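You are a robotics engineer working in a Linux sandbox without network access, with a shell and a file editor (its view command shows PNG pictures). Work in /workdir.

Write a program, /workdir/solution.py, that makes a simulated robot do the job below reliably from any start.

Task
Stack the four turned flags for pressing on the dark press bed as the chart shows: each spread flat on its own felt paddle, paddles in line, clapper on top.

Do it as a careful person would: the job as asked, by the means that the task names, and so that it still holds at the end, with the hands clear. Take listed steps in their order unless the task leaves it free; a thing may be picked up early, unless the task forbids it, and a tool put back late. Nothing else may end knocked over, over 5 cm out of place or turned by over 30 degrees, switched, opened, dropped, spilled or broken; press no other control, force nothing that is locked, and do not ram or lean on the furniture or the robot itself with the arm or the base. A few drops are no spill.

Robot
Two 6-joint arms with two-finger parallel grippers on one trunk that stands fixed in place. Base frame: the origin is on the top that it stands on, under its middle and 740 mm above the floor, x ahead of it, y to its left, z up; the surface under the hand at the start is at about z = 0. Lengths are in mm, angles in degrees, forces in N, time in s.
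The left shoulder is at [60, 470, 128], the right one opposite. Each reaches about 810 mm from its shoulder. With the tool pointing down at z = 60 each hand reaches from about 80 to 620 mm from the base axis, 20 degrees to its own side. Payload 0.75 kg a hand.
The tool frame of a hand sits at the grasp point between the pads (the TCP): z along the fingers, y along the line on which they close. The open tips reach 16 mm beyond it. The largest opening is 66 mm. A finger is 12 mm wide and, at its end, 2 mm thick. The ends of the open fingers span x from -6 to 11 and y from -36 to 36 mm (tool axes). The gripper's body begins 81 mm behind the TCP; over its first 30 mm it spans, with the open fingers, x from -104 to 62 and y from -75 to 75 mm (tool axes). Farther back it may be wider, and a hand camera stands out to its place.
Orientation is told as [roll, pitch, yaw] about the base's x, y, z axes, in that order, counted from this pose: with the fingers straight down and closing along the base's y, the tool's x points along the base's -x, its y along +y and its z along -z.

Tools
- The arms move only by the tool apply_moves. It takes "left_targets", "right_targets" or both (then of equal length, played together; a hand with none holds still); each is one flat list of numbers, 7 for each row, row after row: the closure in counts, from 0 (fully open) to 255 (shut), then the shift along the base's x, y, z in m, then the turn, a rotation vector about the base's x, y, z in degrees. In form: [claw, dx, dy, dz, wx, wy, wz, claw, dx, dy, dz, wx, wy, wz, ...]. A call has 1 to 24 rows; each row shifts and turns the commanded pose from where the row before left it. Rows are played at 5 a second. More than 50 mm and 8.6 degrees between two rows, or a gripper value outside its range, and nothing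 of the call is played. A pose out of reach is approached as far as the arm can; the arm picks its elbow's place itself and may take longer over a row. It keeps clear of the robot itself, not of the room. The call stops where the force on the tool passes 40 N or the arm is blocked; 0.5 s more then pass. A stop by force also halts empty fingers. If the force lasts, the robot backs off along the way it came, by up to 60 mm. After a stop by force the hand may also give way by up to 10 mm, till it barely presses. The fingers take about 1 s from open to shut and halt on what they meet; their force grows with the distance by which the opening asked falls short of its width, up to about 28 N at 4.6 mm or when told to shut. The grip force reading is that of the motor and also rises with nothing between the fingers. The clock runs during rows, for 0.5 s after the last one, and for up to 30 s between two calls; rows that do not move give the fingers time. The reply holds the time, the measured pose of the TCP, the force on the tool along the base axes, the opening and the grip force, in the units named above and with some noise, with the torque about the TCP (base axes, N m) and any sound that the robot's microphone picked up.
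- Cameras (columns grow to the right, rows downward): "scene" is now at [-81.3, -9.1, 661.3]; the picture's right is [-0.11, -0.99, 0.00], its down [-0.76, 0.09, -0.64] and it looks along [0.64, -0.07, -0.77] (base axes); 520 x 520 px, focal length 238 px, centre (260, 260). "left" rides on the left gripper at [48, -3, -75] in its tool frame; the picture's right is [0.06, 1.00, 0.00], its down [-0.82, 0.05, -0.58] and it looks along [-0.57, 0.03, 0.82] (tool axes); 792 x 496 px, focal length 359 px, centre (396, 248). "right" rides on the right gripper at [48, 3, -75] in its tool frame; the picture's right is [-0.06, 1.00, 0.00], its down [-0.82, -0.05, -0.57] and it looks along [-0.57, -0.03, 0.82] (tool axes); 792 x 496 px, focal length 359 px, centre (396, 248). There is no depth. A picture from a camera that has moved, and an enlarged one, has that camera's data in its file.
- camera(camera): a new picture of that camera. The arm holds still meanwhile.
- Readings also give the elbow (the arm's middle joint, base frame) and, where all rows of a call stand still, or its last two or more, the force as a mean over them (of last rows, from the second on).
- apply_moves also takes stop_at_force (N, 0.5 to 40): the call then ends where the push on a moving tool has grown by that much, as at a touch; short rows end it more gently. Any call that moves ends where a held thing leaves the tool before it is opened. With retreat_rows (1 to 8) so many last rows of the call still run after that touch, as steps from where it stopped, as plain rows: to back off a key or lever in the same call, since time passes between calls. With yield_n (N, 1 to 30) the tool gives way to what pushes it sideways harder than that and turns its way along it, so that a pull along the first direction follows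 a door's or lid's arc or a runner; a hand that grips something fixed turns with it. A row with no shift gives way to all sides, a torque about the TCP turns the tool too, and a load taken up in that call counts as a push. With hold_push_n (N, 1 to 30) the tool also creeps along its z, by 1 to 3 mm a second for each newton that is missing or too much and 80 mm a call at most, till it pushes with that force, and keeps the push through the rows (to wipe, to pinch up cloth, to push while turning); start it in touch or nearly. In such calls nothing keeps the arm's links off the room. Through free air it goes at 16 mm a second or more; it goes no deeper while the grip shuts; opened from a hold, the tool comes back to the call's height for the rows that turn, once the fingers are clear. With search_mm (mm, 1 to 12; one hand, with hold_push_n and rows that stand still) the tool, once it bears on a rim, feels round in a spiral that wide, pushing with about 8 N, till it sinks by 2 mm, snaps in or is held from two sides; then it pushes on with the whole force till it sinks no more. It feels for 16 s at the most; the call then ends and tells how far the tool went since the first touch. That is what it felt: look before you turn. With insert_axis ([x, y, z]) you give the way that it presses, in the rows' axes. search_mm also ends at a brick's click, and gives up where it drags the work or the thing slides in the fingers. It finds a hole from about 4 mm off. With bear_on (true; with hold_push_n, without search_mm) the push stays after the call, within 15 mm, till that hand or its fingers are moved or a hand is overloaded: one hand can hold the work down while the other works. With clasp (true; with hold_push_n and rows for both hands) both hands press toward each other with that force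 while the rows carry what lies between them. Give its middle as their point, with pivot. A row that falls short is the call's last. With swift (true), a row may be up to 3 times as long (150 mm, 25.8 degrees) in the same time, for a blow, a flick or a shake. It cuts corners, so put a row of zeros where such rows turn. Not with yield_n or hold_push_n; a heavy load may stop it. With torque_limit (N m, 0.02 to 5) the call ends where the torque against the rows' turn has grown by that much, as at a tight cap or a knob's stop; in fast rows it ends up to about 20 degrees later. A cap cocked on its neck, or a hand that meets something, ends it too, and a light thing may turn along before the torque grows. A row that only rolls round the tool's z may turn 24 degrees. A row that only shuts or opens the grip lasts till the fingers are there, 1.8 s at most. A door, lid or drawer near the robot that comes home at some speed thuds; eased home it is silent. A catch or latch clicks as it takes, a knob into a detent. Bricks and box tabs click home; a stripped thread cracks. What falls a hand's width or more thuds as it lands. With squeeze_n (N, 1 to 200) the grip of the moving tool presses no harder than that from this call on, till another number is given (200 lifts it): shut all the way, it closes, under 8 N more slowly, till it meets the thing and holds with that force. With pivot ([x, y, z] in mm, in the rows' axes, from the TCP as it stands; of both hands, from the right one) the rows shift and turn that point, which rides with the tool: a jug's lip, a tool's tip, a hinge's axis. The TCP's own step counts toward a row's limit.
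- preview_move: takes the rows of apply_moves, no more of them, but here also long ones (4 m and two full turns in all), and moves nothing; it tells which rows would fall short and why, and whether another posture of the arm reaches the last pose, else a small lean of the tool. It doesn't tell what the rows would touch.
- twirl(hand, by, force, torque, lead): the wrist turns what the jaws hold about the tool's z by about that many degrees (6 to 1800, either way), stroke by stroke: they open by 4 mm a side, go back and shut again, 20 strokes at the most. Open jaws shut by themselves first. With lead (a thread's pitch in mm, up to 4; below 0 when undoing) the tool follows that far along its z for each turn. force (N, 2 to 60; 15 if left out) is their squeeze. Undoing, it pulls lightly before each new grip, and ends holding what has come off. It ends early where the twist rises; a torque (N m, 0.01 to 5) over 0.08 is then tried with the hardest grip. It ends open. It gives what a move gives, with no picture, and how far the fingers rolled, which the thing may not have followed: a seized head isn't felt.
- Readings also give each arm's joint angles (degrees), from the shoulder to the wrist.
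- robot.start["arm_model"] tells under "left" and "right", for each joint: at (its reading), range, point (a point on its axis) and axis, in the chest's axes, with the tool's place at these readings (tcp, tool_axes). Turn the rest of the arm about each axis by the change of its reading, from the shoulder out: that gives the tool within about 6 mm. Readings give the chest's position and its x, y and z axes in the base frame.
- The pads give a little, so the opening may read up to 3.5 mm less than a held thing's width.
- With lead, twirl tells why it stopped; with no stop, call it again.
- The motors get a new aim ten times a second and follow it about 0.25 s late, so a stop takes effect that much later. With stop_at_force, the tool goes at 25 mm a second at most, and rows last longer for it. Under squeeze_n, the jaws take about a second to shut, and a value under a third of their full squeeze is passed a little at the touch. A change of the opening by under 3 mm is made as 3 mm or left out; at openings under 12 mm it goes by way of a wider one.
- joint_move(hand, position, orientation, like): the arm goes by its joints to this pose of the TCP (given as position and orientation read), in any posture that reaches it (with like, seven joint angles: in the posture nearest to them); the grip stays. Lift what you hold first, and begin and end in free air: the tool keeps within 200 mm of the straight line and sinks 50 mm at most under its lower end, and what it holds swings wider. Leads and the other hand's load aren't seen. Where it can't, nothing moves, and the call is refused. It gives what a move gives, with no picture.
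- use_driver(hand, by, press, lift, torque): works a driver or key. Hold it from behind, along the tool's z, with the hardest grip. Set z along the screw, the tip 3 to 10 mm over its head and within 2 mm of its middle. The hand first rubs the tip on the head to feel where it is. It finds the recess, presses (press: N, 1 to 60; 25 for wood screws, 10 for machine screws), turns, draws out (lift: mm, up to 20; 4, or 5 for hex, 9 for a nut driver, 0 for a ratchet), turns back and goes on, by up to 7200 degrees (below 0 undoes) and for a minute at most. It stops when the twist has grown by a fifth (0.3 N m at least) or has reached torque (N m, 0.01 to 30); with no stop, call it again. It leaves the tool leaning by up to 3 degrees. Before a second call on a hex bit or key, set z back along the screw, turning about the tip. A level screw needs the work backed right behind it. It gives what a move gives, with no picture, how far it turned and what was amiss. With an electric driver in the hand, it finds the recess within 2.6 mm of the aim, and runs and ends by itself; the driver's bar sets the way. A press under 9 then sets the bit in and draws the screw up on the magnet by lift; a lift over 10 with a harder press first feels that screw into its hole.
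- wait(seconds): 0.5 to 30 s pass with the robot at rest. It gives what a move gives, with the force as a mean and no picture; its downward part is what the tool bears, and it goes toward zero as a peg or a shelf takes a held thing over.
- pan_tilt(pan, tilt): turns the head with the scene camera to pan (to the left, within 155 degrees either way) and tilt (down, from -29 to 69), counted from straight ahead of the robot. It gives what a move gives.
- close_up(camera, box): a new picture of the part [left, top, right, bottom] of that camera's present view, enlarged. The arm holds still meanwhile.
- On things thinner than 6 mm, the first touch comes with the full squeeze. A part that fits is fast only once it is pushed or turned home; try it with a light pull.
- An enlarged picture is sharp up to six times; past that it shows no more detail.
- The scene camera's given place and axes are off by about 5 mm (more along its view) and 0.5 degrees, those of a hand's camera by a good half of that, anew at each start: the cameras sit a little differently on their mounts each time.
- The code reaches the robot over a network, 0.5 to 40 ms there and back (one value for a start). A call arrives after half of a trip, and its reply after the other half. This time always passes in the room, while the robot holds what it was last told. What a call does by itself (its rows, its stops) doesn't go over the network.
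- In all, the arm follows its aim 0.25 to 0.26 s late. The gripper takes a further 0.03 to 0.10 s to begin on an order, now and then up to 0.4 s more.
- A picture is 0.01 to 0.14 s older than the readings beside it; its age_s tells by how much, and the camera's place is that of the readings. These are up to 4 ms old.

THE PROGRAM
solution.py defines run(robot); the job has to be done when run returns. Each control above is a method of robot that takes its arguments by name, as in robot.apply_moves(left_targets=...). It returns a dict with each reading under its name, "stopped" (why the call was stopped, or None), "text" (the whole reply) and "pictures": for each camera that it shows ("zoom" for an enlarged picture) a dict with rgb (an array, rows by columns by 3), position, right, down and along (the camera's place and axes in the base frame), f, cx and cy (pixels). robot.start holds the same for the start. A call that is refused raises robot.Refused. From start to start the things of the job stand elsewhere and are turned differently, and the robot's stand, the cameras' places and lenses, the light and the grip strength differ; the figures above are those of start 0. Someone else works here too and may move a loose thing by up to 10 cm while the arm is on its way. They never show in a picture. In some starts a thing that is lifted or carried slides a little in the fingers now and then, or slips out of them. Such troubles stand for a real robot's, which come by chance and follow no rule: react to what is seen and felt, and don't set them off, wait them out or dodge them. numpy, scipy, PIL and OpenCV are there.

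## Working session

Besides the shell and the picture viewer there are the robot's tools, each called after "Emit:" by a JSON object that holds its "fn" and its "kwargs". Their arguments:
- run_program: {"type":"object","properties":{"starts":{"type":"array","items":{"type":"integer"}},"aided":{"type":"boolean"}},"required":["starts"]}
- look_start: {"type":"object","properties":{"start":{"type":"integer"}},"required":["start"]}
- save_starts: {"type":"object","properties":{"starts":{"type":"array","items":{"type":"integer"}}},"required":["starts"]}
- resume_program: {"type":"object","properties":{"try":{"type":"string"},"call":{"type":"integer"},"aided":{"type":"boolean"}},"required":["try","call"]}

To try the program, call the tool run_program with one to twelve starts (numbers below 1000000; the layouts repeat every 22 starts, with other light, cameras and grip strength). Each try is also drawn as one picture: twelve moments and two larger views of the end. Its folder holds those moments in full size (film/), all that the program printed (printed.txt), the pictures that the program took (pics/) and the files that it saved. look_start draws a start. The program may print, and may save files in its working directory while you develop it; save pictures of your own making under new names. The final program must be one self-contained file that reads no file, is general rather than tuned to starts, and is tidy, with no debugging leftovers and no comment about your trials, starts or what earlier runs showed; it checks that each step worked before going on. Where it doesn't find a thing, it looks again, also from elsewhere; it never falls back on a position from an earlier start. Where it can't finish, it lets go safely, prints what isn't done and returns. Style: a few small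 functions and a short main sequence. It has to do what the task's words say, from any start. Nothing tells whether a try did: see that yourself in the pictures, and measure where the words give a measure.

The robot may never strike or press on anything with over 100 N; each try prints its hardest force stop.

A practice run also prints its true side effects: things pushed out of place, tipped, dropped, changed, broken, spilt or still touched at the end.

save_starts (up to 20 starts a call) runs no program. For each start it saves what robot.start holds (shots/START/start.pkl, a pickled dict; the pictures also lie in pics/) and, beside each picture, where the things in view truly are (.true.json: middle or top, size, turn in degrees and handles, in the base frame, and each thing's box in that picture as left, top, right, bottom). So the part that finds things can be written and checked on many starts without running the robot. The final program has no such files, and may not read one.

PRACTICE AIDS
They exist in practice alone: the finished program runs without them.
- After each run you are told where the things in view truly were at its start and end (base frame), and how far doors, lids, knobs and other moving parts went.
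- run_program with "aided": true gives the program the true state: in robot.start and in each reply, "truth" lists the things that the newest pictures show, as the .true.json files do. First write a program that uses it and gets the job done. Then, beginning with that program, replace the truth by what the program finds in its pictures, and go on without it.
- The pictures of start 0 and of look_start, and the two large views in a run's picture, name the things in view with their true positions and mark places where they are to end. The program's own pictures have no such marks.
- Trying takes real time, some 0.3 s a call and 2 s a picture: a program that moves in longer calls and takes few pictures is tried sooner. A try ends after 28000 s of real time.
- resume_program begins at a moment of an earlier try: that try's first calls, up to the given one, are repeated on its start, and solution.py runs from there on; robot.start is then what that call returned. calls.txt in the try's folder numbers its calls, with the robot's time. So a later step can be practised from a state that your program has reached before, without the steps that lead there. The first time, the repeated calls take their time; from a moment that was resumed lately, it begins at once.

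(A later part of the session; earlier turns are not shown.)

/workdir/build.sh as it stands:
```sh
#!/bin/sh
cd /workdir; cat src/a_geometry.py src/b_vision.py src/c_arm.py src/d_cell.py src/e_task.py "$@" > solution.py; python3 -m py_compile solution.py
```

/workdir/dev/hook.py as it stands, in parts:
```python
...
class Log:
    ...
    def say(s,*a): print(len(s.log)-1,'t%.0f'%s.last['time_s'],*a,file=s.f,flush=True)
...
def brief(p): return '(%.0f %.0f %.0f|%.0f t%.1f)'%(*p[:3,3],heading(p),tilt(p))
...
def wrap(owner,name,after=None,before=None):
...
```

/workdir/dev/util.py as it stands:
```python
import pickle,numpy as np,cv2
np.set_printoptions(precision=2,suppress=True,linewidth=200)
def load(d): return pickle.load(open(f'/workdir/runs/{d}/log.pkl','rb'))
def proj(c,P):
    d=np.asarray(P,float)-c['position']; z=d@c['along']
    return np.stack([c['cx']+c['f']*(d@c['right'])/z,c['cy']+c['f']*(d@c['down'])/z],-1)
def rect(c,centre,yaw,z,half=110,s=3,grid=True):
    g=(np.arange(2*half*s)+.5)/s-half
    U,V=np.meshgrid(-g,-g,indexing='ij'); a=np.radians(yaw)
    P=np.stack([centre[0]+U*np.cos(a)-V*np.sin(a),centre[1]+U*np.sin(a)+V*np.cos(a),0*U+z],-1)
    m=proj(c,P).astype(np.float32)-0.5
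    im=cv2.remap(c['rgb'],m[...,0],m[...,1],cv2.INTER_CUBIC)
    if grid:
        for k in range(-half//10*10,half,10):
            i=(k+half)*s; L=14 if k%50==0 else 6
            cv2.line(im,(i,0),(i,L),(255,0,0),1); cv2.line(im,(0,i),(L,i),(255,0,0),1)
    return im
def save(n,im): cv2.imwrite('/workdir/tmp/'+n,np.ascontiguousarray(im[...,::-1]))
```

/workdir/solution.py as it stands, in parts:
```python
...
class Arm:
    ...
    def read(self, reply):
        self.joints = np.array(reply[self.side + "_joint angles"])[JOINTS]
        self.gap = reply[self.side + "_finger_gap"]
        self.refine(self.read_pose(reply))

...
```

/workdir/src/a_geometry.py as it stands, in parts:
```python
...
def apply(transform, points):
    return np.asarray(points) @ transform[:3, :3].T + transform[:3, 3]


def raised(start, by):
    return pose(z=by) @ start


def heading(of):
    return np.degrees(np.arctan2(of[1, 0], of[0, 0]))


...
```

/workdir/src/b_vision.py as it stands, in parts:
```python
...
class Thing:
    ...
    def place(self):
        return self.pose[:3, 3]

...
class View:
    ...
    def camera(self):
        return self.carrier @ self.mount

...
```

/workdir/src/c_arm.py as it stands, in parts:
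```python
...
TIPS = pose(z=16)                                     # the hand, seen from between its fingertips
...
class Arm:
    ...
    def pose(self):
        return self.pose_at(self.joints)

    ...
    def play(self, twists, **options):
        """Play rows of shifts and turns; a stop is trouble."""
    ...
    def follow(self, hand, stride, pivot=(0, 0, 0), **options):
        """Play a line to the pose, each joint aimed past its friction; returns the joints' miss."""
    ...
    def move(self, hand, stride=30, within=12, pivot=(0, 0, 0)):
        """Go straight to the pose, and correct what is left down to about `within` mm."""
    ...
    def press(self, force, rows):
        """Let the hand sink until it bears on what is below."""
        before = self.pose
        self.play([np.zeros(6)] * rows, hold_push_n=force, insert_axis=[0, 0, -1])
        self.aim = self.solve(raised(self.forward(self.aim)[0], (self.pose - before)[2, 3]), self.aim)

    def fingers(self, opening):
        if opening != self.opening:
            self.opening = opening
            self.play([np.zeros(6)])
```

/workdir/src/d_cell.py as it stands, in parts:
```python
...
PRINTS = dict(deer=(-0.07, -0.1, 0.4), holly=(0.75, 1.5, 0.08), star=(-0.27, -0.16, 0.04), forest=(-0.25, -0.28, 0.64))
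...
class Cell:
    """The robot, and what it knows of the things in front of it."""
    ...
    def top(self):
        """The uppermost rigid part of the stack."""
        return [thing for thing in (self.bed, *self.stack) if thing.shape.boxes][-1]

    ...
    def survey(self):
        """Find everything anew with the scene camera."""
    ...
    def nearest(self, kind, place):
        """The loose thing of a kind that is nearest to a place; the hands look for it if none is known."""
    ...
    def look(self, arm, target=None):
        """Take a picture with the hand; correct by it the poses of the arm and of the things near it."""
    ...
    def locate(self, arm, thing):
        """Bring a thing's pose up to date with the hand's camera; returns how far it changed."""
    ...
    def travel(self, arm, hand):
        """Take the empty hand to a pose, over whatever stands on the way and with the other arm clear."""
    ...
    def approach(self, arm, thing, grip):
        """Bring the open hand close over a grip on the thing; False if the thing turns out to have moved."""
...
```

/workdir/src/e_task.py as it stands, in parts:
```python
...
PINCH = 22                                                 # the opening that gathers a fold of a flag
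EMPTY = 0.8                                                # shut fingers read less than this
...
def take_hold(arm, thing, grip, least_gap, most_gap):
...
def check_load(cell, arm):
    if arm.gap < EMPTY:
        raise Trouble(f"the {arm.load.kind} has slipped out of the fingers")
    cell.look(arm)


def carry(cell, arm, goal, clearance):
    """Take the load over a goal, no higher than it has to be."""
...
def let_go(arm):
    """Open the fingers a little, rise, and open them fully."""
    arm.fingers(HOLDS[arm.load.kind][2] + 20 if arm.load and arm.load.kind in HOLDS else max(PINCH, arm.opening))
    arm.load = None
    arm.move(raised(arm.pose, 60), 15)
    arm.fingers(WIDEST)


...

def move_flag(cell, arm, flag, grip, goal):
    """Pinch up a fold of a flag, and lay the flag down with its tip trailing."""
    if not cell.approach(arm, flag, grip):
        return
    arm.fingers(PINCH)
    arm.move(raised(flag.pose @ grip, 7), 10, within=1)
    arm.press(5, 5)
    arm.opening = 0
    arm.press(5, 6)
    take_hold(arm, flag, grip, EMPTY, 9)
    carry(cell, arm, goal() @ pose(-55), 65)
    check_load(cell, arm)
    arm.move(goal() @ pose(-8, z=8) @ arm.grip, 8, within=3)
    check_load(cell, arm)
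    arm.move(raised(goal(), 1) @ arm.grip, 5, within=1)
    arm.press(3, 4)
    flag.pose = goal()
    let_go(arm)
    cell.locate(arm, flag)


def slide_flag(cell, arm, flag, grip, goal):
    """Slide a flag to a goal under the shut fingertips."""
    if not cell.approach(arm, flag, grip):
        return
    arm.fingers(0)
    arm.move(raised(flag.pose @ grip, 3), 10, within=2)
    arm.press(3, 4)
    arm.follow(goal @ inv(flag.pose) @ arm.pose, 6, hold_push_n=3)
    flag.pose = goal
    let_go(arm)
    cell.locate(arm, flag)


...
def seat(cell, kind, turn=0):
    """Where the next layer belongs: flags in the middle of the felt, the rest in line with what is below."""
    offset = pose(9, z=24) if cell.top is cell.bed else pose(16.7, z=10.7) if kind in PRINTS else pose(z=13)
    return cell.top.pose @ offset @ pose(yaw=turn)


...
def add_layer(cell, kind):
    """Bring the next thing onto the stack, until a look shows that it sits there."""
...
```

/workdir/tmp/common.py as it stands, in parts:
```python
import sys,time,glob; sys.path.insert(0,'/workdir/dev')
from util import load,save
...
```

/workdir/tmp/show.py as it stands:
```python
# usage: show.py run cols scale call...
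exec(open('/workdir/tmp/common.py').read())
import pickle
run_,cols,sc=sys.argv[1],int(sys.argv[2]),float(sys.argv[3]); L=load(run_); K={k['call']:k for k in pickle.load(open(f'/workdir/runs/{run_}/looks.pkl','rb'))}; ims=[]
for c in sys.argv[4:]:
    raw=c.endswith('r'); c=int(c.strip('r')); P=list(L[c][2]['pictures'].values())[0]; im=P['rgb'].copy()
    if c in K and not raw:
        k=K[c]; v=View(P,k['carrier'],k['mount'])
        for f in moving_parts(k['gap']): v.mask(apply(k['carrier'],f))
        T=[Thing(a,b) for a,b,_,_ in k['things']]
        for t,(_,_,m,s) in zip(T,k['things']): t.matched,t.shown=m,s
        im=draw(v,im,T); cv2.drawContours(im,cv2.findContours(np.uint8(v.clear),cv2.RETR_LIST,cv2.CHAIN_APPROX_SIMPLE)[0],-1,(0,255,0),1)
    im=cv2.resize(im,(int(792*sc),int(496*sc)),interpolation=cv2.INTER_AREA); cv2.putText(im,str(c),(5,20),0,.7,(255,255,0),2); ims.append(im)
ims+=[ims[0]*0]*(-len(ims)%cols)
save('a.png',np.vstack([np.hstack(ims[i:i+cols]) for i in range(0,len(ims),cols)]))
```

```bash
cd /workdir; sed -n 62,200p runs/018_start9/dev.txt | cut -c1-150 | grep -v look; python tmp/show.py 018_start9 3 0.66 45r 105r 108r 111r 115r 117r 129r 132r 136r
```

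```text
94 t108     move r (374 -511 56|89 t0.0) n1 [-0.9  1.3  0.9  0.1  0.8  0.4] F [0. 1. 3.]
100 t113     move r (363 -512 23|93 t0.0) n4 [ 0.9 -0.8  1.9 -0.3 -0.2  0.2] F [ 7. -0. -3.]
101 t114     press (365 -512 20|93 t1.1) gap 22.2 F [3.5, 0.0, 11.8]
102 t117     press (366 -512 20|93 t1.2) gap 1.6 F [2.7, 0.0, 8.6]
102 t117 RES gap 1.6
102 t117   hold gap 1.6
103 t119     move r (366 -512 141|93 t1.2) n1 [-0.2 -0.1  7.6  0.2  0.   0.1] F [ 1. -0. -6.]
104 t119   grip change [0. 0. 0. 0. 0. 0.] gap 1.6
105 t123     move r (323 -224 141|101 t1.2) n1 [-1.3  0.9  2.6 -0.3  0.3  0.1] F [-5. -6. -3.]
106 t123   grip change [0. 0. 0. 0. 0. 0.] gap 1.6
108 t126     move r (373 -214 85|101 t1.2) n2 [ 0.2  0.2  1.7  0.2 -0.2 -0.3] F [-1. -1. -5.]
109 t128     move r (367 -216 69|101 t1.2) n1 [-1.3 -0.   0.4 -0.3  0.3 -0.1] F [1. 0. 4.]
110 t129     press (369 -215 67|101 t1.6) gap 1.6 F [0.0, -0.8, 10.1]
111 t129 RES down [[53.0, -13.0, 28.0], [57.0, 22.0, 29.0], [-34.0, -10.0, 12.0]] 1.0
113 t132     move r (372 -214 128|101 t2.4) n1 [-1.  -2.3  7.9  0.1 -0.5 -0.3] F [ 0.  0. -6.]
115 t133 RES 15 [(-45, 72), (6, 18)] 26 [[54.0, -28.0, 28.0], [59.0, 33.0, 21.0], [-40.0, 1.0, 12.0]] 1.0
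116 t134     move r (358 -215 103|102 t0.0) n1 [-1.3  0.5 -1.9 -0.3  0.3  0.5] F [ 8.  7. -0.]
122 t139     move r (359 -218 70|100 t0.0) n4 [-1.   0.7  0.   0.   0.2  0.2] F [-4. -3.  0.]
123 t140     press (361 -217 68|100 t0.5) gap 22.6 F [-2.9, -3.4, 9.8]
124 t146     press (362 -215 68|100 t0.7) gap 3.8 F [-1.8, -1.4, 9.3]
124 t146 RES gap 3.8
124 t146   hold gap 3.8
125 t148     move r (362 -215 130|100 t0.7) n1 [-0.  -1.2  9.4  0.2 -0.5  0.1] F [ 0.  0. -5.]
126 t148   grip change [0. 0. 0. 0. 0. 0.] gap 1.8
127 t149     move r (319 -223 130|101 t0.7) n1 [ 0.6 -1.1  1.4  0.1 -0.   0. ] F [6. 7. 1.]
128 t149   grip change [0. 0. 0. 0. 0. 0.] gap 1.8
129 t151     move r (360 -215 93|101 t0.7) n1 [ 2.4  0.1 -0.  -0.3  0.2 -0.2] F [-7. -5. -2.]
130 t153     move r (354 -216 70|101 t0.7) n1 [ 1.1 -0.5 -1.  -0.2 -0.1  0.1] F [2. 1. 4.]
131 t154     press (353 -215 68|101 t1.0) gap 1.8 F [1.2, 1.4, 8.9]
132 t154 RES down [[44.0, -4.0, 22.0], [46.0, 5.0, 32.0], [-43.0, 2.0, 12.0]] 0.8
134 t157     move r (353 -215 127|101 t1.0) n1 [ 0.5  0.3  4.2  0.2 -0.4 -0.2] F [ 0. -0. -6.]
136 t158 RES 2 [(-35, 60), (6, 25)] 26 [[45.0, -25.0, 30.0], [47.0, 26.0, 33.0], [-52.0, 6.0, 12.0]] 1.0Traceback (most recent call last):
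  File "/workdir/tmp/show.py", line 6, in <module>
    raw=c.endswith('r'); c=int(c.strip('r')); P=list(L[c][2]['pictures'].values())[0]; im=P['rgb'].copy()
                                                ~~~~~~~~~~~~~~~~~~~~~~~~~~~~~~~~~~^^^
IndexError: list index out of range
```

View /workdir/tmp/a.png

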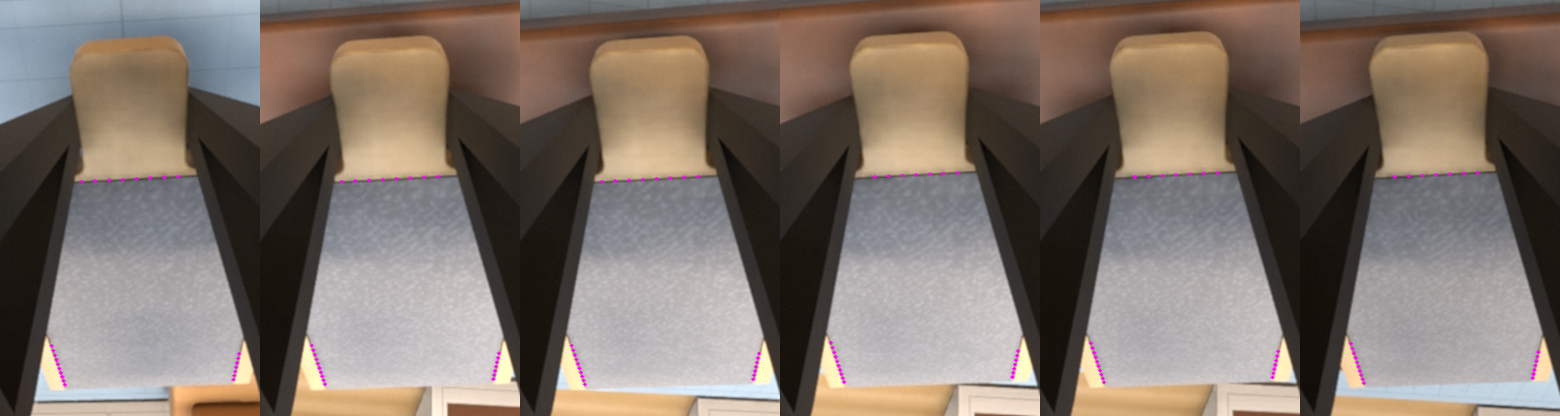

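```bash
cd /workdir; python tmp/show.py 018_start9 3 0.66 45r 104r 106r 111r 115r 117r 128r 132r 136r
```

```text
(no output)
```

View /workdir/tmp/a.png

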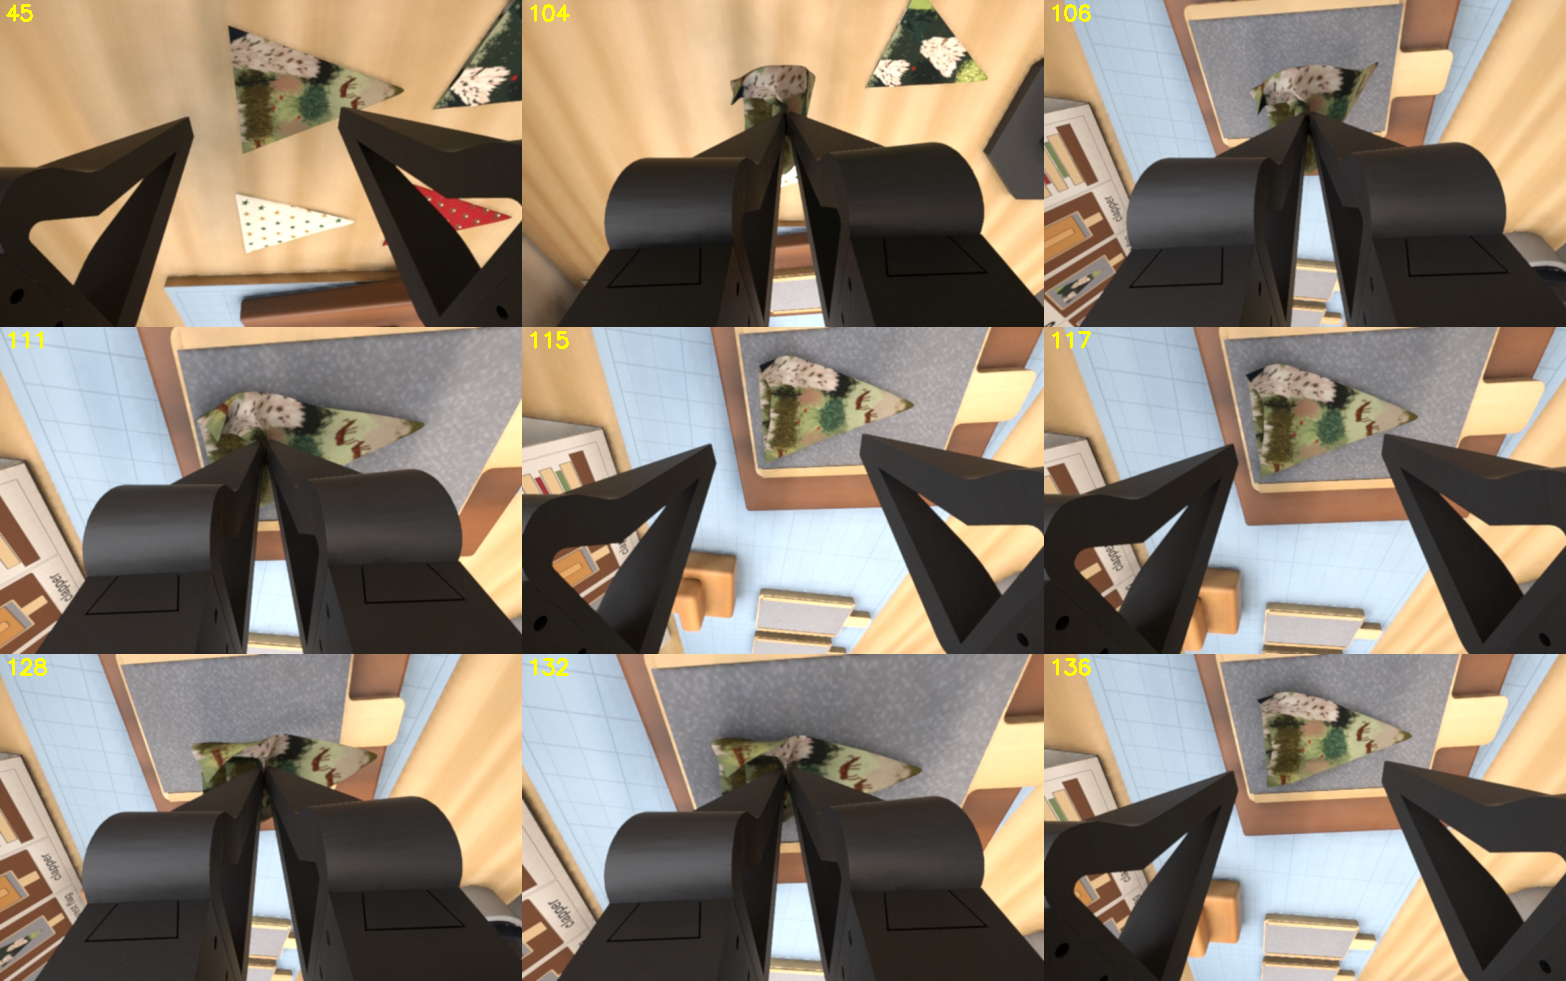

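```bash
cd /workdir; for r in 015 016; do grep -B2 -A1 "press" runs/${r}_start9/dev.txt | cut -c1-130; done; cat dev/e5.py | head -30; python - <<'E'
import sys; sys.path.insert(0,'dev')
from util import load
L=load('018_start9')
for i in (25,38,39,52,101,102,124): print(i,L[i][2]['text'][:330].replace('\n',' | '))
E
```

```text
33 t36   look r [-1.8 -0.7 -0.6 -0.  -0.1 -0.1] 189/191 deer 61/62 (388 -506 -0|-0 t0.0) err[1 -1 -0|-0] T 1.0
37 t40     move r (396 -506 19|90 t0.0) n3 [-0.1 -0.2 -0.7 -0.   0.3 -0. ] F [ 2.  3. 12.]
38 t41     press (396 -506 20|90 t0.1) gap 21.8 F [1.6, 1.3, 5.9]
39 t48     press (395 -507 19|90 t0.1) gap 3.4 F [-0.4, 1.0, 8.4]
39 t48   hold gap 3.4
--
45 t56   grip change [0. 0. 0. 0. 0. 0.] gap 3.4
49 t60     move r (357 -219 67|101 t0.1) n4 [-0.8 -0.1 -0.3  0.   0.2 -0.2] F [1. 1. 8.]
50 t61     press (357 -219 67|101 t0.2) gap 3.4 F [2.6, 0.9, 5.8]
52 t64     move r (356 -220 127|101 t0.2) n1 [-1.3  1.6  2.5  0.6 -0.7  0.3] F [ 1. -0. -6.]
38 t43   look r [-0.7 -4.3 -1.5 -0.3 -0.  -0.1] 202/204 deer 63/63 (388 -507 -0|-0 t0.0) err[2 -2 -0|-0] T 1.0
43 t48     move r (396 -507 19|90 t0.0) n4 [-0.6 -0.1 -0.9 -0.1  0.2 -0. ] F [-1. -0.  8.]
44 t49     press (397 -507 20|90 t0.2) gap 21.6 F [-3.5, -1.1, 9.2]
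45 t51     press (397 -507 20|90 t0.1) gap 1.9 F [0.0, -1.0, 8.1]
45 t51 RES gap 1.9
--
50 t56   look r [-1.  -1.5  1.3 -0.1 -0.1  0. ] 202/205 deer 61/65 (387 -507 -0|0 t0.0) err[2 -1 0|-0] T 1.0
55 t61     move r (395 -507 19|90 t0.0) n4 [-1.1  0.2 -2.4 -0.1  0.3 -0.1] F [-1.  0. 15.]
56 t62     press (393 -507 21|90 t0.7) gap 21.9 F [-0.9, 0.3, 9.1]
57 t65     press (393 -507 21|90 t0.8) gap 1.8 F [1.1, 0.8, 9.8]
57 t65 RES gap 1.8
--
62 t69   look r [-1.1 -1.1  0.  -0.1 -0.   0. ] 204/207 deer 51/62 (383 -506 -0|-3 t0.1) err[3 -2 -0|0] T 1.0
67 t74     move r (391 -506 19|87 t0.1) n4 [-1.   0.2 -3.1 -0.   0.6 -0.2] F [-4. -2. 22.]
68 t76     press (389 -505 22|87 t0.5) gap 21.9 F [0.0, -1.8, 4.9]
69 t78     press (389 -504 22|87 t0.4) gap 1.8 F [-1.6, -0.9, 10.1]
69 t78 RES gap 1.8
--
74 t82   look r [-1.8 -1.2 -0.4 -0.  -0.1  0. ] 193/197 deer 56/63 (380 -503 -0|-2 t0.1) err[3 -2 -3|0] T 1.0
79 t87     move r (395 -503 19|88 t0.1) n4 [-1.6 -0.1 -2.9 -0.1  0.5 -0.1] F [-2. -1. 28.]
80 t89     press (393 -502 22|89 t0.6) gap 21.8 F [2.1, -0.5, 5.3]
81 t91     press (393 -502 22|89 t0.6) gap 1.6 F [-1.0, -0.6, 7.9]
81 t91 RES gap 1.6
--
86 t96   look r [-1.6 -1.  -0.  -0.2 -0.2 -0.1] 210/215 deer 60/64 (378 -502 -1|-2 t0.1) err[3 -2 -2|-1] T 1.0
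91 t101     move r (393 -503 18|88 t0.1) n4 [-1.2  1.  -3.2  0.3  0.5 -0.2] F [-1. -1. 26.]
92 t102     press (390 -502 22|88 t0.8) gap 22.1 F [-3.4, -0.6, 3.6]
93 t104     press (390 -500 22|88 t0.9) gap 1.6 F [-3.0, -1.5, 4.5]
93 t104 RES gap 1.6
--
98 t109   look r [-1.7 -0.9  0.3  0.  -0.  -0.1] 206/211 deer 59/65 (377 -499 -1|-2 t0.1) err[2 -2 -3|-1] T 1.0
103 t116     move r (392 -500 18|88 t0.1) n4 [-3.2 -0.4 -3.5 -0.1  0.8  0. ] F [ 7.  0. 21.]
104 t118     press (387 -499 22|87 t1.3) gap 21.9 F [3.4, -0.9, 8.0]
105 t124     press (387 -499 22|88 t1.4) gap 3.0 F [0.4, 0.4, 8.2]
105 t124 RES gap 3.0
def run(robot):
    robot=Log(robot)
    R,L=Arm(robot,'right'),Arm(robot,'left')
    L.move(pose(300,480,300)); R.move(pose(300,-520,300))
    robot.pan_tilt(pan=0,tilt=58)
    c=robot.camera(camera='scene')['pictures']['scene']
    P=np.array([[x,y,0] for x in (140,530) for y in (-600,570)])-c['position']
    uv=np.c_[P@c['right'],P@c['down']]/(P@c['along'])[:,None]*c['f']+[c['cx'],c['cy']]
    size=int(max(np.ptp(uv[:,0])/3,np.ptp(uv[:,1])))+1; l,t=((uv.min(0)+uv.max(0))/2-[1.5*size,size/2]).astype(int).tolist()
    robot.say(c['f'],uv.round().tolist(),size)
    for k in range(3): robot.close_up(camera='scene',box=[l+k*size,t,l+k*size+size,t+size])
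    for A,ps in ((R,[pose(300,-300,220),pose(330,-450,130,90),pose(230,-40,120),pose(230,-40,60)]),(L,[pose(280,300,220),pose(230,380,130,-40),pose(400,100,160,90,25),pose(215,80,120)])):
        for p in ps:
            n=len(robot.log); A.move(p); e1=between(A.pose,p); A.move(p,within=1.5); robot.say(A.side,e1,between(A.pose,p),len(robot.log)-n,A.sag)
            robot.camera(camera=A.side)
        if A is R:
            R.move(pose(300,-300,200))
            for g in (30,22,0,66): R.fingers(g); robot.say(g,R.gap)
            R.move(pose(300,-520,300))
    robot.save()
25 time_s: 28.5 | left_position: [339.8, 449.3, 299.7] | left_orientation: [0.1, -2.0, -0.1] | left_contact_force: [2.3, -0.5, 0.7] | left_mean force: [2.19, -0.15, 0.14] | left_ft_torque: [-0.06, -0.04, -0.05] | left_finger_gap: 65.9 | left_finger_force: 0.0 | left_joint angles: [4.4, -14.8, 0.0, 92.1, -0.2, 100.8, 4.2] | left_elbow: [40.9, 471.0, 
38 time_s: 43.3 | left_position: [339.3, 449.3, 300.3] | left_orientation: [0.1, -2.1, -0.1] | left_contact_force: [1.5, -0.2, 0.6] | left_mean force: [1.62, 0.02, 0.38] | left_ft_torque: [-0.07, 0.0, -0.04] | left_finger_gap: 65.9 | left_finger_force: 0.0 | left_joint angles: [4.4, -14.9, 0.0, 92.0, -0.2, 100.8, 4.2] | left_elbow: [39.9, 472.0, 433
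39 time_s: 45.0 | left_position: [339.2, 449.3, 300.4] | left_orientation: [0.1, -2.1, -0.1] | left_contact_force: [2.0, 0.7, 1.4] | left_mean force: [1.2, -0.29, 0.35] | left_ft_torque: [0.02, 0.0, -0.02] | left_finger_gap: 65.9 | left_finger_force: 0.1 | left_joint angles: [4.4, -14.9, 0.0, 92.0, -0.2, 100.8, 4.2] | left_elbow: [39.9, 472.0, 433.1
52 time_s: 63.6 | left_position: [338.9, 449.3, 301.1] | left_orientation: [0.1, -2.2, -0.1] | left_contact_force: [0.9, -0.4, -0.8] | left_mean force: [0.83, -0.16, 0.15] | left_ft_torque: [-0.03, -0.01, -0.03] | left_finger_gap: 65.9 | left_finger_force: 0.1 | left_joint angles: [4.4, -15.0, 0.0, 92.0, -0.2, 100.8, 4.2] | left_elbow: [39.9, 472.0,
101 time_s: 114.3 | left_position: [338.4, 449.5, 301.8] | left_orientation: [0.1, -2.4, 0.0] | left_contact_force: [0.4, -0.5, -0.3] | left_mean force: [0.11, 0.21, -0.2] | left_ft_torque: [0.01, 0.0, -0.01] | left_finger_gap: 65.9 | left_finger_force: 0.0 | left_joint angles: [4.4, -15.2, 0.0, 92.0, -0.2, 100.8, 4.3] | left_elbow: [38.9, 472.1, 432
102 time_s: 116.7 | left_position: [338.4, 449.5, 301.8] | left_orientation: [0.1, -2.4, 0.0] | left_contact_force: [-0.2, 0.0, -0.8] | left_mean force: [0.23, 0.29, 0.13] | left_ft_torque: [-0.01, -0.04, 0.01] | left_finger_gap: 65.9 | left_finger_force: 0.1 | left_joint angles: [4.4, -15.2, 0.0, 92.0, -0.3, 100.8, 4.3] | left_elbow: [38.9, 472.1, 4
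124 time_s: 146.4 | left_position: [338.4, 449.2, 302.0] | left_orientation: [0.1, -2.4, 0.0] | left_contact_force: [-0.4, 0.7, -0.6] | left_mean force: [0.1, 0.1, -0.02] | left_ft_torque: [0.02, -0.02, -0.01] | left_finger_gap: 65.9 | left_finger_force: 0.0 | left_joint angles: [4.4, -15.2, 0.0, 92.0, -0.3, 100.8, 4.3] | left_elbow: [38.9, 472.1, 43
```

```bash
cd /workdir; cat > dev/e7.py <<'E'
def flagtruth(name,P=None):
    LOG.camera(camera='right'); o=[t for t in LOG.T if t.kind==name][0]; P=[t for t in LOG.T if t.kind=='paddle']; P=min(P,key=lambda t:norm(t.place-o.place))
    C=apply(inv(P.pose),o.raw['own_corners'][:3])
    return o,C,'%s %s'%(C.round().astype(int).tolist(),o.raw['lies_open'])
def pinch(cell,arm,flag,grip,op):
    arm.fingers(op); arm.move(raised(flag.pose@grip,10),10,within=1.5); arm.follow(raised(flag.pose@grip,1.5),4); LOG.say('   touch',brief(arm.pose),LOG.last['right_contact_force'])
    arm.press(5,3); arm.opening=0; arm.press(5,5)
def _run(robot):
    cell=Cell(robot); cell.survey(); L=cell.left; arm=cell.right
    add_layer(cell,'paddle')
    flag=cell.nearest('deer',np.zeros(3))
    V=[(22,22,8,0),(16,22,8,0),(28,22,8,4),(10,24,8,0),(22,28,8,0),(16,16,8,0),(28,28,8,6),(22,22,20,4)]
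    for d,op,extra,back in V:
        grip=pose(d-66.7,yaw=90)@TIPS
        cell.travel(arm,raised(flag.pose@grip,35)); arm.fingers(66); cell.look(arm,flag)
        pinch(cell,arm,flag,grip,op)
        if arm.gap<EMPTY: LOG.say('RES',d,op,'EMPTY'); let_go(arm); LOG.say('RES   ',flagtruth('deer')[2]); continue
        gap=arm.gap
        take_hold(arm,flag,grip,EMPTY,9); goal=seat(cell,'deer'); H=100-d-op/2
        carry(cell,arm,goal@pose(H+extra+10),H+18); check_load(cell,arm); LOG.say('RES hang',gap,arm.gap,flagtruth('deer')[2])
        arm.move(goal@pose(H+extra-25,0,H-20)@arm.grip,8); arm.move(goal@pose(-back,0,14)@arm.grip,8,within=2.5)
        arm.follow(raised(goal,0.5)@arm.grip,4)
        LOG.say('RES down',flagtruth('deer')[2])
        arm.opening=op; flag.pose=goal; arm.play([np.zeros(6)]); let_go(arm)
        o,C,s=flagtruth('deer'); LOG.say('RES',d,op,extra,back,s)
        P=[t for t in LOG.T if t.kind=='paddle']; P=min(P,key=lambda t:norm(t.place-o.place)); q=cell.top.pose@inv(P.pose)@o.pose; flag.pose=pose(*q[:2,3],goal[2,3],heading(q))
E
./build.sh dev/hook.py dev/e7.py
```

```text
(no output)
```

Emit:
{"fn": "run_program", "kwargs": {"starts": [9], "aided": true}}

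```text
start 9: the program ran to its end; ended at 161 s after 146 calls; force stops 0; side effects: none; picture: runs/019_start9/film.png
truly, at the start (base frame, mm): felt paddle middle [288.0, -34.0, 19.0], turned -90.0 degrees; felt paddle middle [287.0, 96.0, 19.0], turned -90.0 degrees; felt paddle middle [286.0, 226.0, 19.0], turned -90.0 degrees; felt paddle middle [277.0, 405.0, 19.0], turned -150.0 degrees; turned deer flag middle [394.0, -505.0, 1.0], its own corners [[420.0, -543.0, 1.0], [420.0, -467.0, 1.0], [320.0, -505.0, 1.0], [320.0, -505.0, 1.0]], 100% lying open; turned holly flag middle [267.0, -396.0, 1.0], its own corners [[291.0, -435.0, 1.0], [294.0, -360.0, 1.0], [193.0, -393.0, 0.0], [193.0, -393.0, 0.0]], 100% lying open; turned star flag middle [395.0, -394.0, 1.0], its own corners [[422.0, -432.0, 1.0], [420.0, -356.0, 1.0], [322.0, -394.0, 0.0], [322.0, -394.0, 0.0]], 100% lying open; turned forest flag middle [259.0, -521.0, 1.0], its own corners [[272.0, -565.0, 1.0], [295.0, -493.0, 1.0], [189.0, -500.0, 0.0], [189.0, -500.0, 0.0]], 100% lying open; wooden clapper middle [452.0, 32.0, 40.0], turned 0.0 degrees; dark press bed middle [321.0, -222.0, 24.0], turned 11.0 degrees
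truly, at the end (base frame, mm): felt paddle middle [310.0, -224.0, 43.0], turned -78.0 degrees; felt paddle middle [287.0, 96.0, 19.0], turned -90.0 degrees; felt paddle middle [286.0, 226.0, 19.0], turned -90.0 degrees; felt paddle middle [277.0, 405.0, 19.0], turned -150.0 degrees; turned deer flag middle [314.0, -174.0, 50.0], its own corners [[357.0, -183.0, 55.0], [305.0, -132.0, 36.0], [290.0, -220.0, 67.0], [290.0, -220.0, 67.0]], 100% lying open; turned holly flag middle [267.0, -396.0, 1.0], its own corners [[291.0, -435.0, 1.0], [294.0, -360.0, 1.0], [193.0, -393.0, 0.0], [193.0, -393.0, 0.0]], 100% lying open; turned star flag middle [395.0, -394.0, 1.0], its own corners [[422.0, -432.0, 1.0], [420.0, -356.0, 1.0], [322.0, -394.0, 0.0], [322.0, -394.0, 0.0]], 100% lying open; turned forest flag middle [259.0, -521.0, 1.0], its own corners [[272.0, -565.0, 1.0], [295.0, -493.0, 1.0], [189.0, -500.0, 0.0], [189.0, -500.0, 0.0]], 100% lying open; wooden clapper middle [452.0, 32.0, 40.0], turned 0.0 degrees; dark press bed middle [321.0, -222.0, 24.0], turned 11.0 degrees; blue project board middle [347.0, 61.0, 6.0], turned -90.0 degrees; pressing chart middle [625.0, 50.0, 133.0], turned -90.0 degrees
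```

```bash
cd /workdir; grep -E "RES|xx|!!|touch|Error" runs/019_start9/dev.txt | cut -c1-160
```

```text
34 t38    touch (345 -507 20|89 t0.4) [-0.3, -0.6, 15.6]
36 t42 RES 22 22 EMPTY
40 t45 RES    [[24, -306, -35], [10, -233, -35], [-79, -284, -36]] 1.0
46 t51    touch (330 -510 20|109 t0.3) [-1.9, 0.1, 13.0]
48 t55 RES 16 22 EMPTY
52 t58 RES    [[16, -286, -35], [-20, -219, -35], [-88, -298, -36]] 1.0
58 t64    touch (331 -516 21|129 t0.6) [0.7, -0.1, 18.1]
65 t74 RES hang 1.8 1.8 [[63, -43, 33], [70, 32, 32], [43, 1, 86]] 0.37
69 t79 RES down [[36, -41, 13], [41, 34, 13], [-38, 5, 12]] 1.0
73 t83 RES 28 22 8 4 [[37, -41, 13], [48, 33, 13], [-43, -6, 23]] 1.0
81 t89    touch (293 -235 67|103 t0.4) [1.8, 0.1, 5.7]
83 t92 RES 10 24 EMPTY
87 t96 RES    [[36, -42, 13], [49, 33, 13], [-46, -4, 20]] 1.0
94 t103    touch (304 -231 67|103 t0.3) [0.1, 0.1, 11.5]
101 t114 RES hang 3.4 1.9 [[88, -39, 70], [104, 34, 61], [54, -7, 102]] 0.74
106 t120 RES down [[20, -36, 13], [37, 37, 13], [-28, -4, 20]] 0.96
110 t124 RES 22 28 8 0 [[31, -37, 13], [50, 37, 13], [-24, -1, 32]] 1.0
117 t130    touch (304 -229 68|102 t0.5) [-0.1, 1.0, 6.6]
119 t133 RES 16 16 EMPTY
123 t137 RES    [[45, 14, 13], [15, 83, 7], [-24, -1, 24]] 1.0
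128 t141    touch (315 -227 66|102 t0.2) [1.3, 1.1, 13.6]
130 t145 RES 28 28 EMPTY
134 t148 RES    [[41, 26, 19], [3, 89, 0], [-32, 6, 29]] 1.0
140 t154    touch (308 -227 66|102 t0.1) [1.8, 1.2, 16.4]
142 t158 RES 22 22 EMPTY
146 t161 RES    [[36, 30, 19], [-4, 91, 0], [-37, 8, 31]] 1.0
```

```bash
cd /workdir; cat > tmp/crop.py <<'E'
# usage: crop.py run cols x0 y0 x1 y1 scale call...
import sys; sys.path.insert(0,'/workdir/dev')
from util import load,save
import cv2,numpy as np
L=load(sys.argv[1]); cols=int(sys.argv[2]); x0,y0,x1,y1=map(int,sys.argv[3:7]); sc=float(sys.argv[7]); ims=[]
for c in sys.argv[8:]:
    im=cv2.resize(list(L[int(c)][2]['pictures'].values())[0]['rgb'][y0:y1,x0:x1],None,fx=sc,fy=sc,interpolation=cv2.INTER_CUBIC); cv2.putText(im,c,(5,20),0,.7,(255,255,0),2); ims.append(im)
ims+=[ims[0]*0]*(-len(ims)%cols)
save('a.png',np.vstack([np.hstack(ims[i:i+cols]) for i in range(0,len(ims),cols)]))
E
python tmp/crop.py 019_start9 4 150 0 550 260 0.98 40 65 69 73 101 106 110 123
```

```text
(no output)
```

View /workdir/tmp/a.png

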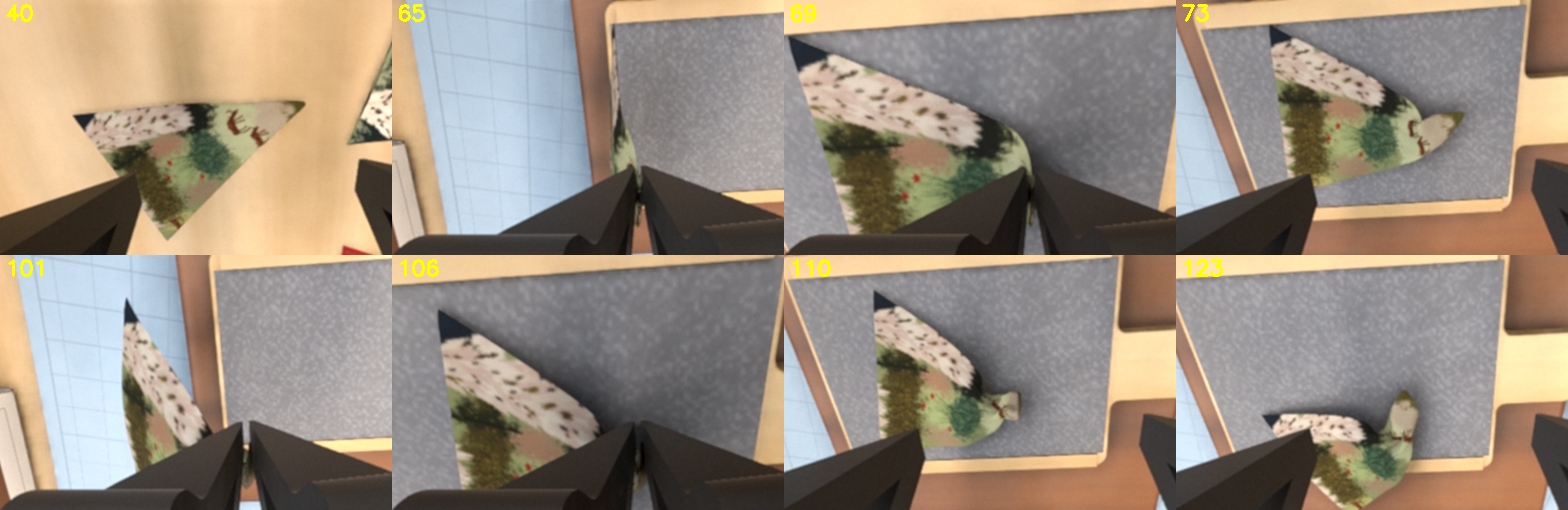

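```bash
cd /workdir; grep -E "RES|xx|!!" runs/016_start9/dev.txt | cut -c1-200; ls runs/016_start9; python - <<'E'
s=open('runs/016_start9/solution.py').read() if __import__('os').path.exists('runs/016_start9/solution.py') else ''
print(s[s.rfind('def _run'):])
E
```

```text
14 t16 !! stopped in row 1 (left hand): the arm was blocked (upper arm on something outside); the commanded pose is now the measured one None
14 t16   xx move the left arm was stopped: stopped in row 1 (left hand): the arm was blocked (upper arm on something outside); the commanded pose is now the measured one
45 t51 RES gap 1.9
57 t65 RES gap 1.8
69 t78 RES gap 1.8
81 t91 RES gap 1.6
93 t104 RES gap 1.6
105 t124 RES gap 3.0
106 t126   xx check_load the deer has slipped out of the fingers
calls.txt
dev.txt
film
film.png
log.pkl
looks.pkl
pics
printed.txt
solution.py
def _run(robot):
    cell=Cell(robot); cell.survey(); L=cell.left; arm=cell.right
    try:
        L.move(pose(210,240,220))
        for y in range(255,400,15):
            L.move(pose(212,y,220)); LOG.say('ELBOW',y,LOG.last['left_elbow'],L.joints,between(L.pose,pose(212,y,220)))
    except Trouble as e: LOG.say('ELBOW',e,LOG.last['left_elbow'])
    L.move(pose(330,300,220))
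    add_layer(cell,'paddle')
    flag=cell.nearest('deer',np.zeros(3))
    for off,way,op in [(8,[(-45,65),(0,22)],22),(8,[(0,65)],22),(8,[(-40,65),(8,20)],22),(15,[(-45,72),(0,20)],22),(15,[(0,72)],26),(15,[(-45,72),(6,18)],26),(2,[(-35,60),(6,25)],26)]:
        grip=pose(off,yaw=90)@TIPS
        cell.travel(arm,raised(flag.pose@grip,40)); arm.fingers(66); cell.look(arm,flag)
        arm.fingers(PINCH); arm.move(raised(flag.pose@grip,3),10,within=1); arm.press(5,4); arm.opening=0; arm.press(5,5)
        LOG.say('RES gap',arm.gap)
        if arm.gap<2: let_go(arm); continue
        take_hold(arm,flag,grip,2,9); goal=seat(cell,'deer')
        carry(cell,arm,goal@pose(way[0][0]),way[0][1]); check_load(cell,arm)
        for x,z in way[1:]: arm.move(goal@pose(x,0,z)@arm.grip,8,within=3)
        arm.move(raised(goal,1)@arm.grip,5,within=2); arm.press(3,3)
        LOG.say('RES down',flagtruth(arm,'deer',0)[1])
        arm.opening=op; flag.pose=goal; arm.play([np.zeros(6)]); let_go(arm)
        o,s=flagtruth(arm,'deer',0); LOG.say('RES',off,way,op,s)
        C=np.array(o.raw['own_corners'][:3]); flag.pose=pose(*(o.place[:2]+cell.bed.place[:2]-[t for t in LOG.T if t.kind=='bed'][0].place[:2]),goal[2,3],heading(o.pose))
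```

```bash
cd /workdir; python - <<'E'
import sys; sys.path.insert(0,'dev')
from util import load
import numpy as np
for run in ('015_start9','016_start9'):
    L=load(run); last=None
    for i,(n,k,r) in enumerate(L):
        for t in r.get('truth',[]):
            if 'deer' in t['name'] and r.get('pictures'):
                C=np.array(t['own_corners'][:3])
                if last is None: print(t)
                if last is None or abs(C-last).max()>1: print(run,i,C.astype(int).tolist(),np.linalg.norm(C[0]-C[1]).round(),np.linalg.norm(C[:2].mean(0)-C[2]).round(),t['lies_open'],t.get('size'))
                last=C
E
python tmp/crop.py 016_start9 3 250 0 650 260 1.3 38 50 62 74 86 98
```

```text
{'name': 'turned deer flag', 'centre': [394.0, -505.0, 1.0], 'corners': [[320.0, -505.0, 1.0], [320.0, -505.0, 1.0], [420.0, -543.0, 1.0], [420.0, -467.0, 1.0]], 'top_z': 2.0, 'own_corners': [[420.0, -543.0, 1.0], [420.0, -467.0, 1.0], [320.0, -505.0, 1.0], [320.0, -505.0, 1.0]], 'lies_open': 1.0}
015_start9 0 [[420, -543, 1], [420, -467, 1], [320, -505, 1]] 76.0 100.0 1.0 None
015_start9 41 [[408, -542, 100], [407, -470, 101], [364, -506, 57]] 72.0 62.0 0.55 None
015_start9 43 [[326, -264, 102], [312, -193, 102], [276, -237, 58]] 72.0 62.0 0.62 None
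015_start9 45 [[362, -256, 49], [350, -184, 49], [284, -236, 49]] 73.0 74.0 0.84 None
015_start9 54 [[358, -259, 49], [349, -184, 49], [278, -231, 49]] 76.0 76.0 0.93 None
{'name': 'turned deer flag', 'centre': [394.0, -505.0, 1.0], 'corners': [[320.0, -505.0, 1.0], [320.0, -505.0, 1.0], [420.0, -543.0, 1.0], [420.0, -467.0, 1.0]], 'top_z': 2.0, 'own_corners': [[420.0, -543.0, 1.0], [420.0, -467.0, 1.0], [320.0, -505.0, 1.0], [320.0, -505.0, 1.0]], 'lies_open': 1.0}
016_start9 0 [[420, -543, 1], [420, -467, 1], [320, -505, 1]] 76.0 100.0 1.0 None
016_start9 50 [[418, -543, 1], [418, -467, 1], [320, -506, 0]] 76.0 98.0 1.0 None
016_start9 62 [[410, -543, 1], [415, -468, 1], [316, -501, 1]] 75.0 97.0 1.0 None
016_start9 74 [[408, -539, 8], [411, -465, 1], [312, -499, 1]] 74.0 98.0 1.0 None
016_start9 86 [[407, -537, 5], [409, -464, 1], [310, -498, 1]] 73.0 98.0 1.0 None
016_start9 98 [[406, -533, 8], [409, -462, 2], [309, -496, 1]] 71.0 99.0 1.0 None
```

View /workdir/tmp/a.png

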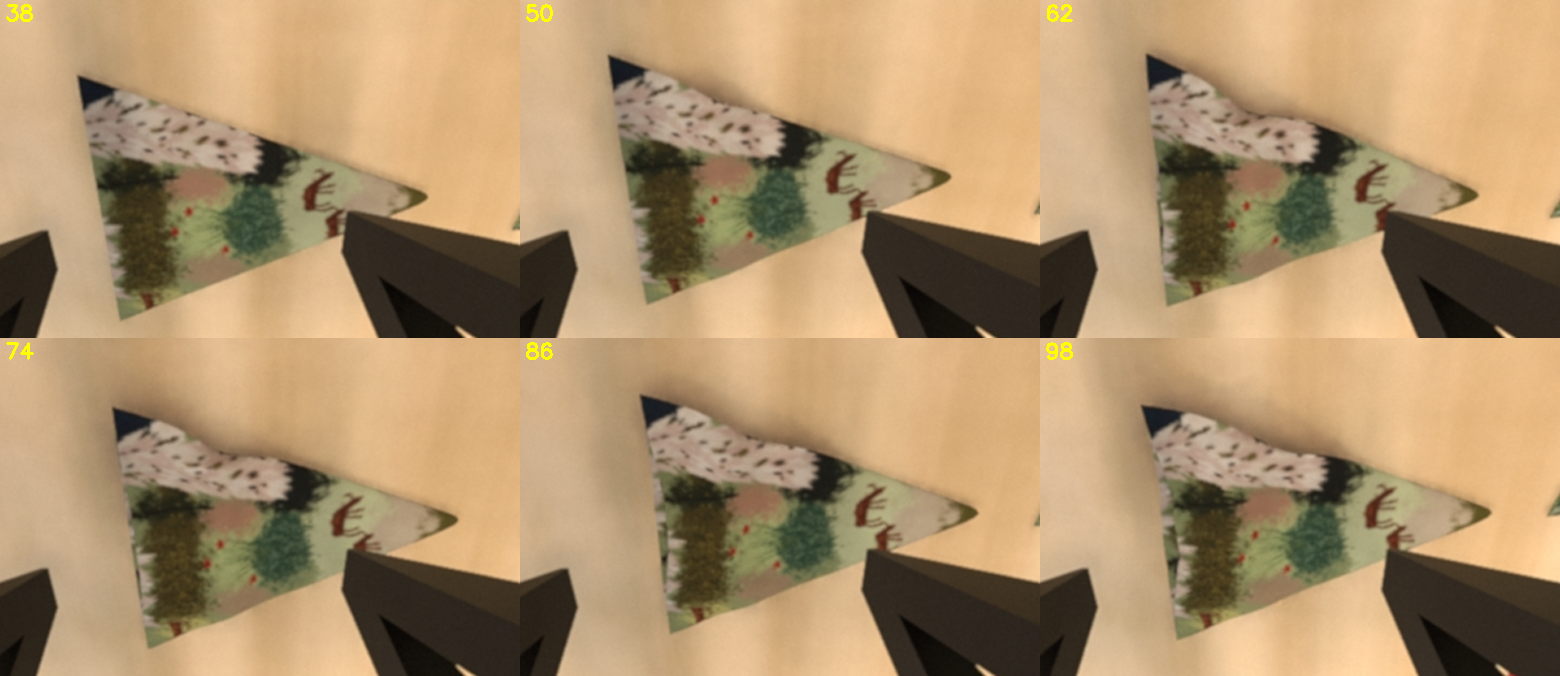

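```bash
cd /workdir; python - <<'E'
p='src/e_task.py'; s=open(p).read()
a=s.index('def move_flag'); b=s.index('def slide_flag')
s=s[:a]+'''def touch_down(arm, hand, force):
    """Set the fingertips on a flag, squarely and with a steady push."""
    arm.move(raised(hand, 10), 10, within=1.5)
    arm.follow(raised(hand, 1.5), 4)
    arm.press(force, 3)


def move_flag(cell, arm, flag, grip, goal):
    """Pinch up a fold of a flag, and lay the flag down: first its tip, then its base."""
    if not cell.approach(arm, flag, grip):
        return
    arm.fingers(PINCH)
    touch_down(arm, flag.pose @ grip, 5)
    arm.opening = 0
    arm.press(5, 5)
    take_hold(arm, flag, grip, EMPTY, 9)
    carry(cell, arm, goal() @ pose(-30), 65)
    check_load(cell, arm)
    arm.move(goal() @ pose(BACK[flag.kind], z=20) @ arm.grip, 8, within=2.5)
    arm.follow(raised(goal(), 0.5) @ arm.grip, 4)
    flag.pose = goal()
    let_go(arm)
    cell.locate(arm, flag)


'''+s[b:]
s=s.replace('''    arm.move(raised(flag.pose @ grip, 3), 10, within=2)
    arm.press(3, 4)
    arm.follow(goal''','''    touch_down(arm, flag.pose @ grip, 3)
    arm.follow(goal''')
open(p,'w').write(s)
p='dev/hook.py'; s=open(p).read()
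s=s.replace("TRIES=3","""def flagtruth(name):
    O=[t for t in LOG.T if t.kind==name]; P=[t for t in LOG.T if t.kind=='paddle']
    if not O or not P: return '?'
    o=O[0]; P=min(P,key=lambda t:norm(t.place-o.place+(0,0,13)))
    return '%s %s'%(apply(inv(P.pose),o.raw['own_corners'][:3]).round().astype(int).tolist(),o.raw['lies_open'])
wrap(Cell,'locate',lambda p,r,c,arm,t:LOG.say('  RES',t.kind,flagtruth(t.kind)) if t.kind in PRINTS and t.place[2]>30 else 0)
TRIES=3""")
open(p,'w').write(s)
E
cat > dev/e8.py <<'E'
BACK=dict(deer=7,holly=8,star=0,forest=10); OFF=dict(deer=8,holly=4,star=8,forest=0)
_mf=move_flag
def move_flag(cell,arm,flag,grip,goal): _mf(cell,arm,flag,pose(OFF[flag.kind]-8)@grip,goal)
E
./build.sh dev/hook.py dev/e8.py
```

```text
(no output)
```

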